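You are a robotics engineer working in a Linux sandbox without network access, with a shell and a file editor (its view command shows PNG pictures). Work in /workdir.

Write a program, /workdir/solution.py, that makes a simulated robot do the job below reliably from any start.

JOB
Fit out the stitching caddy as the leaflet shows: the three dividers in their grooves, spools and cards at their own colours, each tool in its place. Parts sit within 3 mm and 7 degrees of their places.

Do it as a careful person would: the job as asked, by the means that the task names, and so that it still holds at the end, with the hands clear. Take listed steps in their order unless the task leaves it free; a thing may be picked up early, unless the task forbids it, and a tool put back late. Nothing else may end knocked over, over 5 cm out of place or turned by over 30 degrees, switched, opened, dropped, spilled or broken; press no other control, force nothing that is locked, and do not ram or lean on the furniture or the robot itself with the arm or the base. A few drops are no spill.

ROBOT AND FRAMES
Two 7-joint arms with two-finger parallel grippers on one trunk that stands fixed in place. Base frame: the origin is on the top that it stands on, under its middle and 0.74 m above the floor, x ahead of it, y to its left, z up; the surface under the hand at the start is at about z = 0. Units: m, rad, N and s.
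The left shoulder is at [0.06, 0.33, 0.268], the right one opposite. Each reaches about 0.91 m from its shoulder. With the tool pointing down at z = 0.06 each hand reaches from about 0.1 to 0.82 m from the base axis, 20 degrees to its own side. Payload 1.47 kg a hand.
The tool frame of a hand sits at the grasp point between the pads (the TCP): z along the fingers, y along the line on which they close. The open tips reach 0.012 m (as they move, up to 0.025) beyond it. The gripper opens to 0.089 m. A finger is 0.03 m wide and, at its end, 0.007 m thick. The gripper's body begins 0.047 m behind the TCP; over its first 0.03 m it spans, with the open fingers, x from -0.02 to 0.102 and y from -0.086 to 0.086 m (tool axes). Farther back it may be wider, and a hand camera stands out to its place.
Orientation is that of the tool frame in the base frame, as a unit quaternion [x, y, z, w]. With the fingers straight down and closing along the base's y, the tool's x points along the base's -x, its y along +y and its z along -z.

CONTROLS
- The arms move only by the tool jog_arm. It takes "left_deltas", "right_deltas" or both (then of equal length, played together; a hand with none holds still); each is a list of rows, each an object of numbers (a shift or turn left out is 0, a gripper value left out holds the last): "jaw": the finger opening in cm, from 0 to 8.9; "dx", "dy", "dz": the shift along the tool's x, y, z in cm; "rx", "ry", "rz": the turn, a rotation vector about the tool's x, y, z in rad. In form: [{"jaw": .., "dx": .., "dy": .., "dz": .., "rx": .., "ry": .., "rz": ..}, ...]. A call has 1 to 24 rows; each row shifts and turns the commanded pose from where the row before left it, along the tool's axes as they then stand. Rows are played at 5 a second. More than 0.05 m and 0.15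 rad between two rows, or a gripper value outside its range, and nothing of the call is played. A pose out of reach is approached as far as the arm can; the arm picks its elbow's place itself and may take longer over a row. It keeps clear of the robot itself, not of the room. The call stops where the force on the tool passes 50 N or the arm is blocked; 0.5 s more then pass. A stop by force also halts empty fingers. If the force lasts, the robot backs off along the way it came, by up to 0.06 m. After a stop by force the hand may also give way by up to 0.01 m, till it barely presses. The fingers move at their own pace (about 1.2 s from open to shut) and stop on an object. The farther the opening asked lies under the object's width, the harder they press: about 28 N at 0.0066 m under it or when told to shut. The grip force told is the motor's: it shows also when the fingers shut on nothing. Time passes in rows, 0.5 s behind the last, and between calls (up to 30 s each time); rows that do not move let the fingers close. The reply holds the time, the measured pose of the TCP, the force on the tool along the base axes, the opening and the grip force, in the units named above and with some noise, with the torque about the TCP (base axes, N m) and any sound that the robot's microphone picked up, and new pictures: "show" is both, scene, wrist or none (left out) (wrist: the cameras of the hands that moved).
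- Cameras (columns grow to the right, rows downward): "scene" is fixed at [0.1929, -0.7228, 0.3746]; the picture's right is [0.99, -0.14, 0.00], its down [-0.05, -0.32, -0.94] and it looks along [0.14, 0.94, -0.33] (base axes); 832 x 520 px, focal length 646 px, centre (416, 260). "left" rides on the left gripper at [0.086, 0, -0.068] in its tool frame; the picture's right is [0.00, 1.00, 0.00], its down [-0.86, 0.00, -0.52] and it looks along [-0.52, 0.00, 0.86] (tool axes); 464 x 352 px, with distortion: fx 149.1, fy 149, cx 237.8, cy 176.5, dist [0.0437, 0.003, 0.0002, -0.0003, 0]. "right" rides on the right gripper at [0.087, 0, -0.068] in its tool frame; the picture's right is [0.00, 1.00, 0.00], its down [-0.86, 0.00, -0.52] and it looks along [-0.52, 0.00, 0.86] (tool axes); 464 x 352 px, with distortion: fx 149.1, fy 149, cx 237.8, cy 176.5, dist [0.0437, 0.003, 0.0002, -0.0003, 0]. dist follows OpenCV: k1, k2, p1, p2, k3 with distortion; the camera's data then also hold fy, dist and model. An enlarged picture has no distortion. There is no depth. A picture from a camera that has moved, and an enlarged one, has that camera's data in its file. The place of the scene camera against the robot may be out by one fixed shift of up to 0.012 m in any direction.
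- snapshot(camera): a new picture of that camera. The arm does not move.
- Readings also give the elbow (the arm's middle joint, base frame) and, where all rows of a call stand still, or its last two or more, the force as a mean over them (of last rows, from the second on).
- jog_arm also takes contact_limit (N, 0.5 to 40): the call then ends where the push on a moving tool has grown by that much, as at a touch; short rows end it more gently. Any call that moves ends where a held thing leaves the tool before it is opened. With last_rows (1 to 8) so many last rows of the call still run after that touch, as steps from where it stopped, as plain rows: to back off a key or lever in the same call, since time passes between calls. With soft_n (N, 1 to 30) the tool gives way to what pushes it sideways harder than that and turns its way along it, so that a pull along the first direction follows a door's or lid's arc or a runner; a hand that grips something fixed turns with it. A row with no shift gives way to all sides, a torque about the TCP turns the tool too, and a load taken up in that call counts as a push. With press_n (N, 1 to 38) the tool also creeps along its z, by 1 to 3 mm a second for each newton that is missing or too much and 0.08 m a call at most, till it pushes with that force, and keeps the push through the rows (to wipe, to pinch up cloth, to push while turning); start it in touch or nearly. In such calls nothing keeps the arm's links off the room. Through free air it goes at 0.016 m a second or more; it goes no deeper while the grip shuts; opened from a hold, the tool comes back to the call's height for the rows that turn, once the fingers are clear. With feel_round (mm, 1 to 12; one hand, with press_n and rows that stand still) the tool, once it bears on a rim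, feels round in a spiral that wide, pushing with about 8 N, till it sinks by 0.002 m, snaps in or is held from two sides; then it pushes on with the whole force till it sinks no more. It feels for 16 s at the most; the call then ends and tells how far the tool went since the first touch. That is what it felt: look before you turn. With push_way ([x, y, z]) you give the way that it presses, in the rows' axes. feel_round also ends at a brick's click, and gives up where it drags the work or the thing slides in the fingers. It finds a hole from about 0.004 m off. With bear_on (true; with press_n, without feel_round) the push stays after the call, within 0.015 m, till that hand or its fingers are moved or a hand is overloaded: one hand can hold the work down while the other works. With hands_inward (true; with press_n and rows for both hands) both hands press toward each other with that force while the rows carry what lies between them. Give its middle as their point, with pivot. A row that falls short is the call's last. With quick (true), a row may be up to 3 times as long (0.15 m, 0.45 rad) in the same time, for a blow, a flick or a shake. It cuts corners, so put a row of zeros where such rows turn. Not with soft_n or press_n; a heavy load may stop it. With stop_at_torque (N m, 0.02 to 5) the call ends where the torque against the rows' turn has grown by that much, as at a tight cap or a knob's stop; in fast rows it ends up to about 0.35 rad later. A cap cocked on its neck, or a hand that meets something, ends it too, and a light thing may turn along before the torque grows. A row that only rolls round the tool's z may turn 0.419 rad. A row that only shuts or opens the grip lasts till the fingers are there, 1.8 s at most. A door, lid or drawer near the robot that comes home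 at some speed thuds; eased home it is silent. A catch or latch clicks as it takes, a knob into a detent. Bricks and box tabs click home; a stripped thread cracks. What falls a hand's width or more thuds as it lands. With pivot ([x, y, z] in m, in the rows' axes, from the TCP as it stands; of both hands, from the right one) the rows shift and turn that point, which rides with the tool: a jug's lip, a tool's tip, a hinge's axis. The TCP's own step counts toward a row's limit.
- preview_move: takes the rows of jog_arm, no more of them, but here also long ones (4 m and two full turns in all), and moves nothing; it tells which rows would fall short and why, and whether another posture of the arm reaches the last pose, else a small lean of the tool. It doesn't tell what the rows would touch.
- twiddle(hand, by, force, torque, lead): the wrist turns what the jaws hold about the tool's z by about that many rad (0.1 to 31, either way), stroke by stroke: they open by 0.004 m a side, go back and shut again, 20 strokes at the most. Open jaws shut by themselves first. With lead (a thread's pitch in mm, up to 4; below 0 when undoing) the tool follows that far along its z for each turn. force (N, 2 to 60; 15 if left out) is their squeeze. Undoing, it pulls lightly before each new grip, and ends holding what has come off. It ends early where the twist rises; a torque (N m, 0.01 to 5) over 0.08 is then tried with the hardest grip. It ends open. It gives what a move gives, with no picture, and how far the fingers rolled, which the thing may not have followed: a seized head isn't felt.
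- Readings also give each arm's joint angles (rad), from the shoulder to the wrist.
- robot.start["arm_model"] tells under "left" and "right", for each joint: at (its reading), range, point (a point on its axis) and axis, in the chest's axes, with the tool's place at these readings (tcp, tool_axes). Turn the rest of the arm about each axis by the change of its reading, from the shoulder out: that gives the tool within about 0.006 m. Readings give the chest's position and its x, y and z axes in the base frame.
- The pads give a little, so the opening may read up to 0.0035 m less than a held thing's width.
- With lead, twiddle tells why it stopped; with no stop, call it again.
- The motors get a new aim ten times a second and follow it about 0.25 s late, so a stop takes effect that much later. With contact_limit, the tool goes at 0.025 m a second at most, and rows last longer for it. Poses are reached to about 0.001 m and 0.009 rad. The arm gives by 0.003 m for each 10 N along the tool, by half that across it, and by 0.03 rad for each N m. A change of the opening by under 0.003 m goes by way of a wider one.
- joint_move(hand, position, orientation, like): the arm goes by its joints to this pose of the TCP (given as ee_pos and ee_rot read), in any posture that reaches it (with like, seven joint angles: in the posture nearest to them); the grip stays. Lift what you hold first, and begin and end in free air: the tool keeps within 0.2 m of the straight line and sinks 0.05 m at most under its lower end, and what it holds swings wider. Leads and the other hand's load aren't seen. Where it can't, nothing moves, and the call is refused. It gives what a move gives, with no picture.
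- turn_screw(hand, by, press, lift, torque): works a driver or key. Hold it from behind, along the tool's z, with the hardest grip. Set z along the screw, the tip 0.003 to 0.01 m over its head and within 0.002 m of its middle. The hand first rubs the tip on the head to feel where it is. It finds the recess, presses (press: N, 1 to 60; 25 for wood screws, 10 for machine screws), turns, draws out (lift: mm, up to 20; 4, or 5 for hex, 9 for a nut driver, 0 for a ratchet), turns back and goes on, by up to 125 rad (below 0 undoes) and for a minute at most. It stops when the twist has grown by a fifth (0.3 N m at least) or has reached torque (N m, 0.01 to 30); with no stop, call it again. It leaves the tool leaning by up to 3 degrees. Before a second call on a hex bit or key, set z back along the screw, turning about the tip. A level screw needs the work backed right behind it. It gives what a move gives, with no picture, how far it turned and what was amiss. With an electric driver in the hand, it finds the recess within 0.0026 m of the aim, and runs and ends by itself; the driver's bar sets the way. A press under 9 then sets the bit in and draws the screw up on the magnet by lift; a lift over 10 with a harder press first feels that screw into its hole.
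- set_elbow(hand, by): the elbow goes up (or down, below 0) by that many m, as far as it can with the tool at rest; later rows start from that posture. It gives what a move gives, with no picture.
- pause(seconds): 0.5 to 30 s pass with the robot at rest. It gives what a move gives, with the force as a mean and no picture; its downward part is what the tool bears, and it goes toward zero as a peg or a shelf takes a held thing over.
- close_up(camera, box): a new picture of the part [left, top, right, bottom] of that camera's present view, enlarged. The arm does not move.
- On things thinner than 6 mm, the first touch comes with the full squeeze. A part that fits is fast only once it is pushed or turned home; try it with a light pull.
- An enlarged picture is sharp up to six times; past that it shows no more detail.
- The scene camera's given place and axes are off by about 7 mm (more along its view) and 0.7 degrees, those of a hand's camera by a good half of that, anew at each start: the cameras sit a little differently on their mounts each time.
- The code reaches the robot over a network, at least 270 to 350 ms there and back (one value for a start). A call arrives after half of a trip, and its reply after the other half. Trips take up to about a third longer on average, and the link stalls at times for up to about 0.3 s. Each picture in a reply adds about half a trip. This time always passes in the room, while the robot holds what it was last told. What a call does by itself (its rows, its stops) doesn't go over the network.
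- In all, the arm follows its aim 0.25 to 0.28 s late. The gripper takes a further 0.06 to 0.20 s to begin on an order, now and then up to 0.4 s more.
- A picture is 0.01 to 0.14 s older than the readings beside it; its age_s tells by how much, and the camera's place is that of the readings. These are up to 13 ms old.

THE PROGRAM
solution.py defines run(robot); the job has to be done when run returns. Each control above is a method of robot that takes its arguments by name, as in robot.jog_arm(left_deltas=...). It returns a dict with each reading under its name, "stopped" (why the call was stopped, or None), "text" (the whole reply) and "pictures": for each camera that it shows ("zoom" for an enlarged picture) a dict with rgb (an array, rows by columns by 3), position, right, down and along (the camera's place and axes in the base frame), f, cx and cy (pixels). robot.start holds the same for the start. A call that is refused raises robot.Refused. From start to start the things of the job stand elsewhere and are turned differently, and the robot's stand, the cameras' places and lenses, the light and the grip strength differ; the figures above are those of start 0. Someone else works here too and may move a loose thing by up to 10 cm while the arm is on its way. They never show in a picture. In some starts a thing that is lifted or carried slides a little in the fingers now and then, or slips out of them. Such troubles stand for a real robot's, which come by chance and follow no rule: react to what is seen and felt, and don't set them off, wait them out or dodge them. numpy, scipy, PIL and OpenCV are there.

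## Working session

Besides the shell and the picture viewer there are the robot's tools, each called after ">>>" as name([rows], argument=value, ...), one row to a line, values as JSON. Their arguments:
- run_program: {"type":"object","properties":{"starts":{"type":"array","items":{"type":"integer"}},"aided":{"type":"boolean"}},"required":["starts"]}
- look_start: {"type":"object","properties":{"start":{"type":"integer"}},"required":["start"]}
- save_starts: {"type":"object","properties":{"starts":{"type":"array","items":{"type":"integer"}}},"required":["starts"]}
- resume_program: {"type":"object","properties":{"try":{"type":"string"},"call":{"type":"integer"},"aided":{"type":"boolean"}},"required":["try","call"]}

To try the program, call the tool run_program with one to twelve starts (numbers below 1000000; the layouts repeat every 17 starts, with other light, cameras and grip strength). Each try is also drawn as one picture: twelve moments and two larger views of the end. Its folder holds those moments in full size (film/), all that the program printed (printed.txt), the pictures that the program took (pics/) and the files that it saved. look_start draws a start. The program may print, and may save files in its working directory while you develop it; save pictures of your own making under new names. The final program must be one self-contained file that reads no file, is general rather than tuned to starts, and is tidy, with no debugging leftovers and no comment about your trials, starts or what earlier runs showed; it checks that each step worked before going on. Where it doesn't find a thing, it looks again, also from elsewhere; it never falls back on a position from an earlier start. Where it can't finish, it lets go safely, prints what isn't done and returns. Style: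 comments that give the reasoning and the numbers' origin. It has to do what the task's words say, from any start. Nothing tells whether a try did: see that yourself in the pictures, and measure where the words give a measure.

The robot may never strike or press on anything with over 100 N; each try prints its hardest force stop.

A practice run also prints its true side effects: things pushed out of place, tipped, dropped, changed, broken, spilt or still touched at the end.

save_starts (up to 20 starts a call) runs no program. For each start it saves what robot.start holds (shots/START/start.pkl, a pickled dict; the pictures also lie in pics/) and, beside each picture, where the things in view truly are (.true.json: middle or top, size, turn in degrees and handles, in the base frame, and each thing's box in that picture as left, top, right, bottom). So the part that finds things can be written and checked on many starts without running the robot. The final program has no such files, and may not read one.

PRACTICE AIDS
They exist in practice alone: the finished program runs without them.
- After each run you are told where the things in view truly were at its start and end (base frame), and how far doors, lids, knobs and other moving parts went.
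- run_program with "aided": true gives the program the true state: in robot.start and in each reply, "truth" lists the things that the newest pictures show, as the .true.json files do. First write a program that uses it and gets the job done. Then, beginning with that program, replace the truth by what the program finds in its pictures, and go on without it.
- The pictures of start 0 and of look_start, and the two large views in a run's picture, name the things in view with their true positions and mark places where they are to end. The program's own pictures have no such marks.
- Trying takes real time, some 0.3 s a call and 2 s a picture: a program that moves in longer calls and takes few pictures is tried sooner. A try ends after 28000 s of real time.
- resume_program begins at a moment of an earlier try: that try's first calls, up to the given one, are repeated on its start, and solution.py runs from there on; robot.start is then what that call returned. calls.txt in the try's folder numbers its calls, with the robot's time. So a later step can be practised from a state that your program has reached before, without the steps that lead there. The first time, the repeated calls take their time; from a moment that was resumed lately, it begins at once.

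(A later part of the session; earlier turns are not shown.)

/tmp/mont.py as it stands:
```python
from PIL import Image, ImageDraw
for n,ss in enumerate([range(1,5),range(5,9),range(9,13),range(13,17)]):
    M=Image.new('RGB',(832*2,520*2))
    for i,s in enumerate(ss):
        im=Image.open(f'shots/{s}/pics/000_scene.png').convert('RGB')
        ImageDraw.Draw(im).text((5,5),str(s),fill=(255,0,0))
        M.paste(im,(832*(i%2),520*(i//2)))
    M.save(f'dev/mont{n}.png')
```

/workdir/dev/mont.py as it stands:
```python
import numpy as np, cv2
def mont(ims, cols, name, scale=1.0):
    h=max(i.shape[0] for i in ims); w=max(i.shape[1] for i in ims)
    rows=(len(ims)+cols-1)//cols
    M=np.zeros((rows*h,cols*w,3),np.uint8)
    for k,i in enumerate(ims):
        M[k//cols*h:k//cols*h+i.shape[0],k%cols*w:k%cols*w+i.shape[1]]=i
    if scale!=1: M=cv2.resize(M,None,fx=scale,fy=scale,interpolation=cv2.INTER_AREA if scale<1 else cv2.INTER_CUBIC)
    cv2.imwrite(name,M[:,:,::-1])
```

```bash
cd /workdir && cat dev/lastpics.py; cat dev/measure.py; ls runs/029_start1015/ ; ls runs/029_start1015/pics | head -60
```

```text
import sys,glob,cv2
from mont import mont
ims=[]
for d in sorted(glob.glob(f'runs/{sys.argv[1]}_start*')):
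    f=sorted(glob.glob(d+'/pics/*_zoom.png'),key=lambda p:int(p.split('/')[-1].split('_')[0]))[-2]; im=cv2.imread(f)[:,:,::-1].copy(); cv2.putText(im,d.split('start')[1],(4,20),0,0.7,(255,0,0),2); ims.append(im)
mont(ims,3,'dev/a.png',1.25)
"""measure.py: end positions (mm; caddy x y yaw, then 14 parts x y z) against the seats"""
import sys,math,numpy as np
seats=[(0,0,45),(-38,0,22),(38,0,22)]+[(x,y,28) for x in(-59,-95) for y in(-36,36)]+[(x,y,31) for x in(59,95) for y in(-36,36)]+[(0,-36,32),(-17,36,41.5),(18,36,39)]
kinds=[0,1,1,2,2,2,2,3,3,3,3,4,5,6]
for line in sys.stdin:
    if not line.strip(): continue
    n,*v=line.replace(';',' ').split(); v=np.array(v,float); c,yaw=v[:2],math.radians(v[2]); P=v[3:].reshape(-1,3)
    R=np.array([[math.cos(yaw),-math.sin(yaw)],[math.sin(yaw),math.cos(yaw)]]); L=np.column_stack([(P[:,:2]-c)@R,P[:,2]])
    D=np.linalg.norm(L[:,None]-np.array(seats),axis=2); k=D.argmin(1)
    print(n,'each in a seat of its kind:',sorted(k)==list(range(14)) and [kinds[i] for i in k]==kinds,'worst %.1f mm'%D.min(1).max(),np.round(D.min(1),1).tolist())
calls.txt
film
film.png
pics
printed.txt
solution.py
000_left.json
000_left.png
000_right.json
000_right.png
000_scene.json
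000_scene.png
005_zoom.json
005_zoom.png
006_zoom.json
006_zoom.png
007_zoom.json
007_zoom.png
008_zoom.json
008_zoom.png
011_zoom.json
011_zoom.png
012_zoom.json
012_zoom.png
013_zoom.json
013_zoom.png
014_zoom.json
014_zoom.png
016_zoom.json
016_zoom.png
017_zoom.json
017_zoom.png
018_zoom.json
018_zoom.png
020_zoom.json
020_zoom.png
022_zoom.json
022_zoom.png
023_zoom.json
023_zoom.png
024_zoom.json
024_zoom.png
025_zoom.json
025_zoom.png
033_zoom.json
033_zoom.png
036_zoom.json
036_zoom.png
040_zoom.json
040_zoom.png
048_zoom.json
048_zoom.png
052_zoom.json
052_zoom.png
055_zoom.json
055_zoom.png
067_zoom.json
067_zoom.png
072_zoom.json
072_zoom.png
079_zoom.json
079_zoom.png
080_zoom.json
080_zoom.png
081_zoom.json
081_zoom.png
```

View /workdir/dev/a.png

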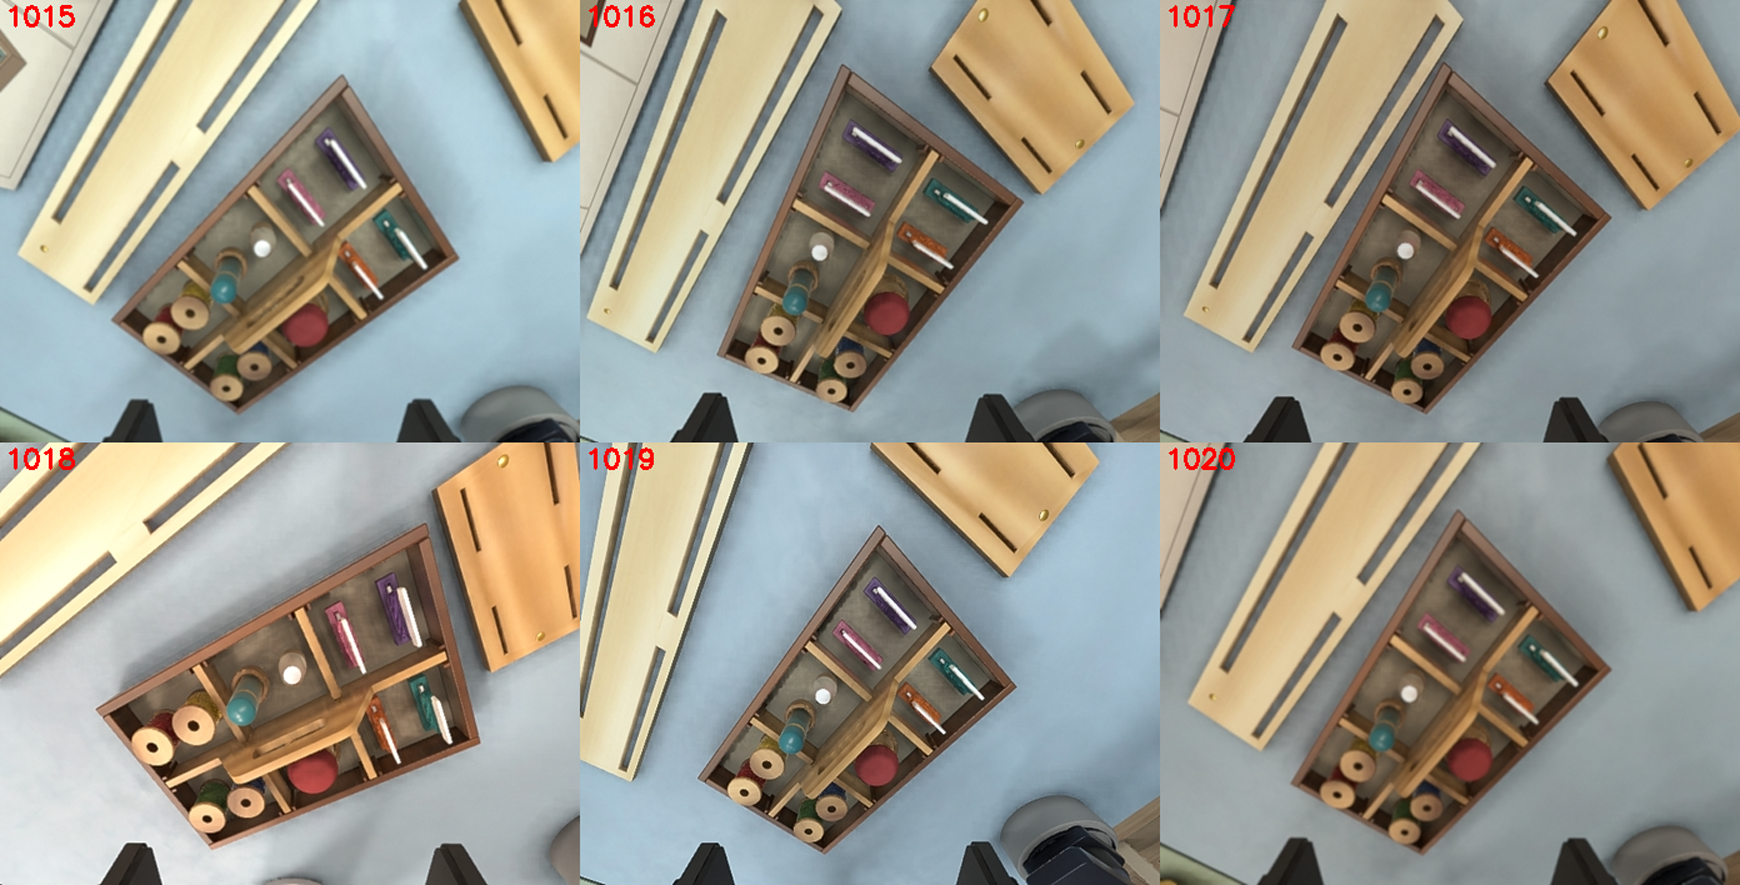

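```bash
cd /workdir && cat dev/mont.py; head -40 runs/029_start1015/calls.txt | cut -c1-160; cat runs/029_start1015/printed.txt | head -40
```

```text
import numpy as np, cv2
def mont(ims, cols, name, scale=1.0):
    h=max(i.shape[0] for i in ims); w=max(i.shape[1] for i in ims)
    rows=(len(ims)+cols-1)//cols
    M=np.zeros((rows*h,cols*w,3),np.uint8)
    for k,i in enumerate(ims):
        M[k//cols*h:k//cols*h+i.shape[0],k%cols*w:k%cols*w+i.shape[1]]=i
    if scale!=1: M=cv2.resize(M,None,fx=scale,fy=scale,interpolation=cv2.INTER_AREA if scale<1 else cv2.INTER_CUBIC)
    cv2.imwrite(name,M[:,:,::-1])
1 1.1 s jog_arm
2 2.1 s jog_arm
3 6.4 s joint_move
4 6.7 s close_up
5 7.2 s close_up
6 7.8 s close_up
7 8.3 s close_up
8 12.9 s joint_move
9 13.2 s close_up
10 13.8 s close_up
11 14.3 s close_up
12 14.8 s close_up
13 16.9 s joint_move
14 17.2 s close_up
15 17.7 s close_up
16 18.3 s close_up
17 18.8 s close_up
18 21.4 s joint_move
19 21.8 s close_up
20 22.3 s close_up
21 22.8 s close_up
22 23.3 s close_up
23 32.3 s joint_move
24 34.8 s joint_move
25 35.1 s preview_move
26 38.4 s jog_arm
27 38.8 s close_up
28 39.4 s preview_move
29 42.7 s jog_arm
30 43.0 s close_up
31 43.7 s preview_move
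32 47.0 s jog_arm
33 47.3 s close_up
34 49.9 s jog_arm
35 52.9 s joint_move
36 56.1 s joint_move
37 56.5 s preview_move
38 59.8 s jog_arm
39 60.1 s close_up
40 60.8 s preview_move
teal card: it is not seen to sit in its place
orange card: it is not seen to sit in its place
all parts are in their places
```

```bash
cd /workdir && python3 - <<'EOF'
import sys,glob,cv2
sys.path.insert(0,'dev')
from mont import mont
d='runs/029_start1015'
fs=sorted(glob.glob(d+'/pics/*_zoom.png'),key=lambda p:int(p.split('/')[-1].split('_')[0]))[14:26]
ims=[]
for f in fs:
    im=cv2.imread(f)[:,:,::-1].copy(); cv2.putText(im,f.split('/')[-1][:3],(4,20),0,0.7,(255,0,0),2); ims.append(im)
mont(ims,4,'dev/b.png',0.9)
EOF
```

```text
(no output)
```

View /workdir/dev/b.png

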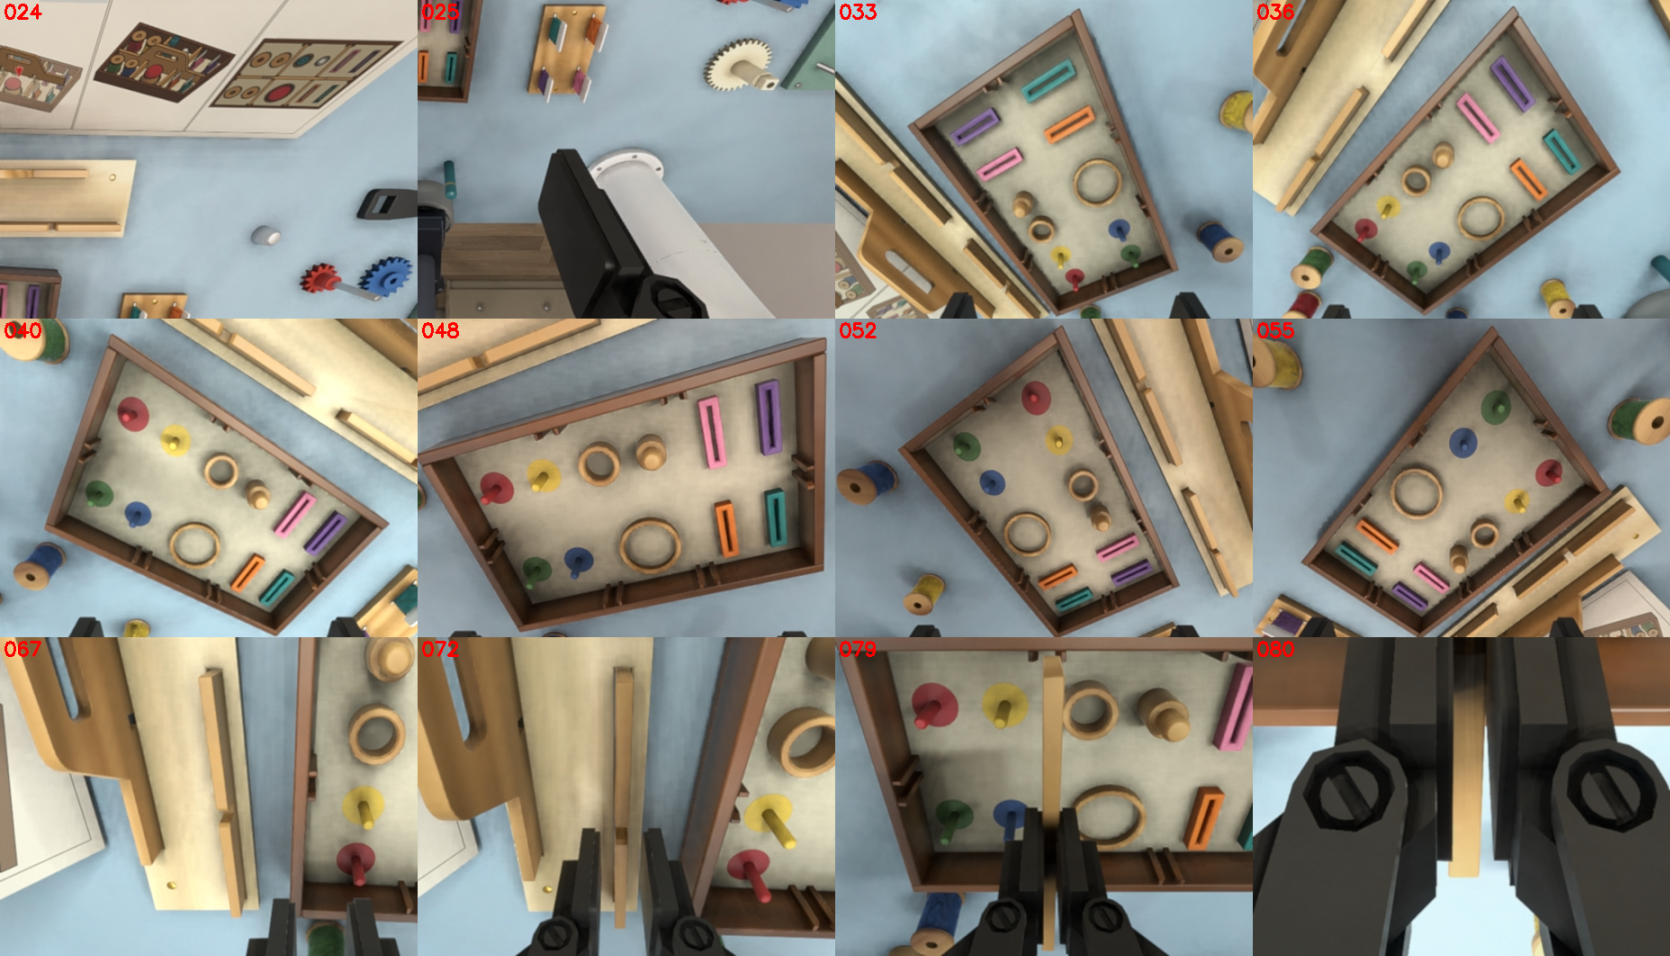

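```bash
cd /workdir && python3 - <<'EOF'
import sys,glob,cv2
sys.path.insert(0,'dev')
from mont import mont
a=[];b=[]
for d in sorted(glob.glob('runs/02[789]_start*')):
    fs=sorted(glob.glob(d+'/pics/*_zoom.png'),key=lambda p:int(p.split('/')[-1].split('_')[0]))
    for lst,f in ((a,fs[18]),(b,fs[-1])):
        im=cv2.imread(f)[:,:,::-1].copy(); cv2.putText(im,d.split('start')[1],(4,20),0,0.7,(255,0,0),2); lst.append(im)
mont(a,5,'dev/b.png',0.8); mont(b,5,'dev/c.png',0.85)
EOF
for d in runs/02[789]_start*; do md5sum $d/solution.py | cut -c1-8; tail -1 $d/printed.txt; done | paste - - | sort | uniq -c
grep -nE "open\(|imwrite|np\.load|np\.save|pickle|truth|import os|TODO|debug" solution.py | head; grep -nE "^(import|from) " solution.py; python3 -m py_compile solution.py && echo compiled
```

```text
     17 a3075c54	all parts are in their places
11:import collections
12:import contextlib
13:import functools
14:import itertools
15:import math
16:import operator
18:import cv2
19:import numpy as np
20:from scipy.ndimage import grey_opening, maximum_filter, minimum_filter, white_tophat
21:from scipy.optimize import least_squares
22:from scipy.spatial import ConvexHull, cKDTree
23:from scipy.spatial.transform import Rotation
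compiled
```

View /workdir/dev/b.png

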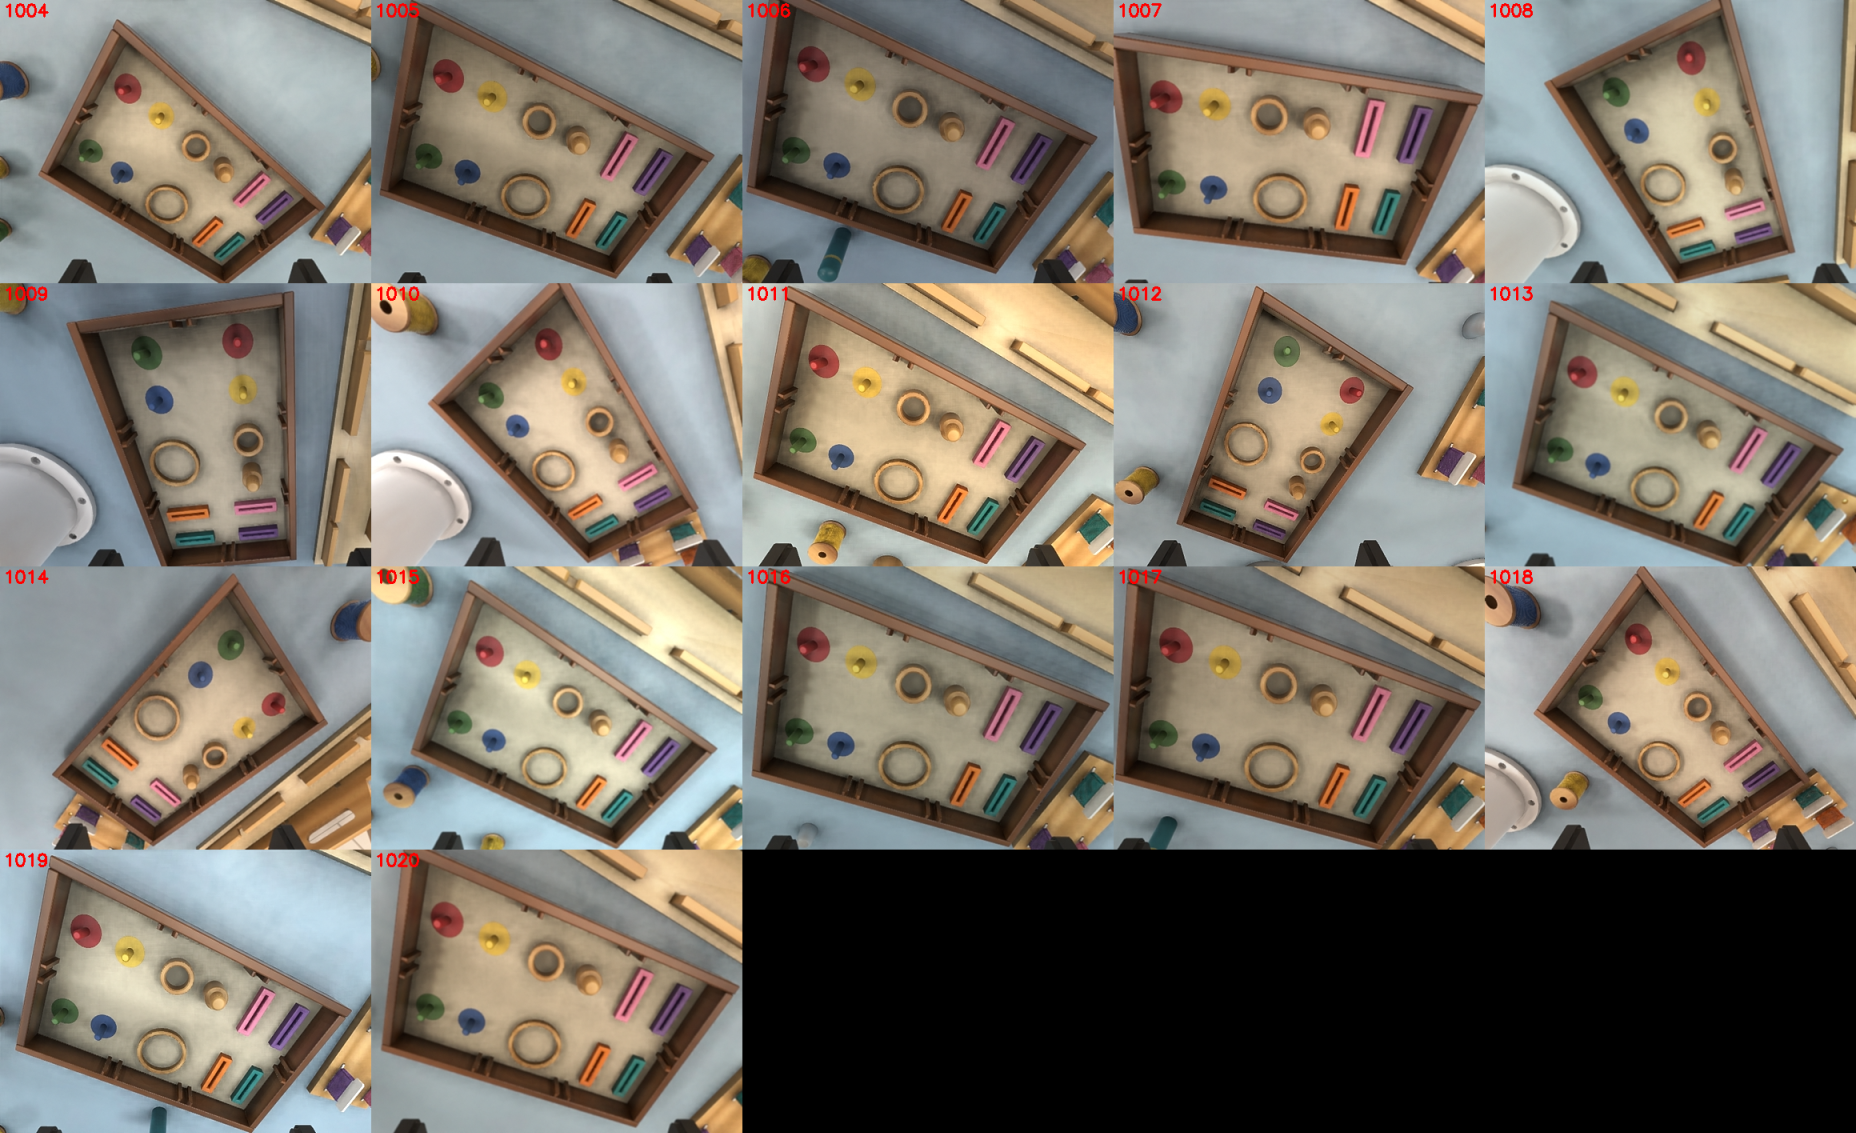

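View /workdir/dev/c.png

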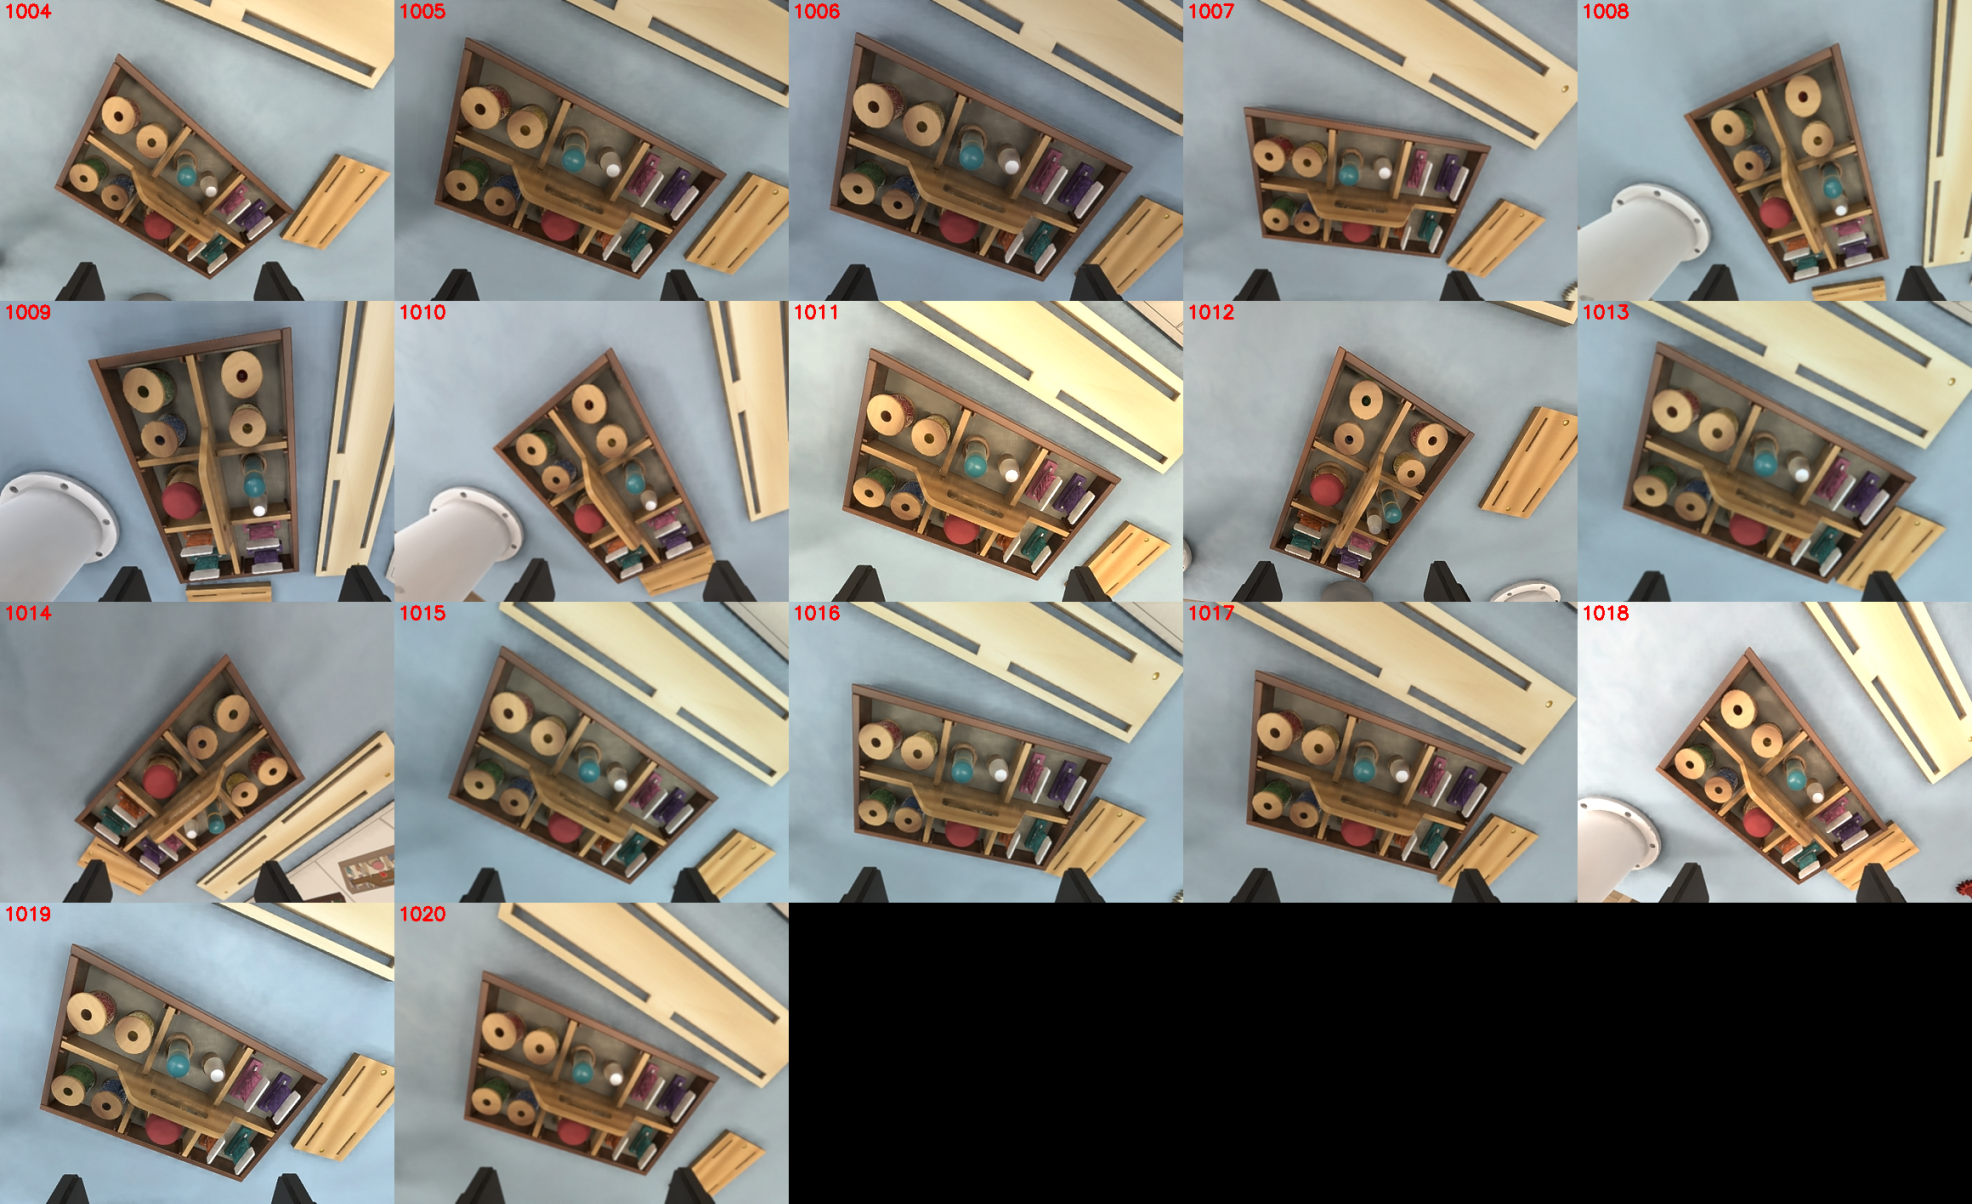

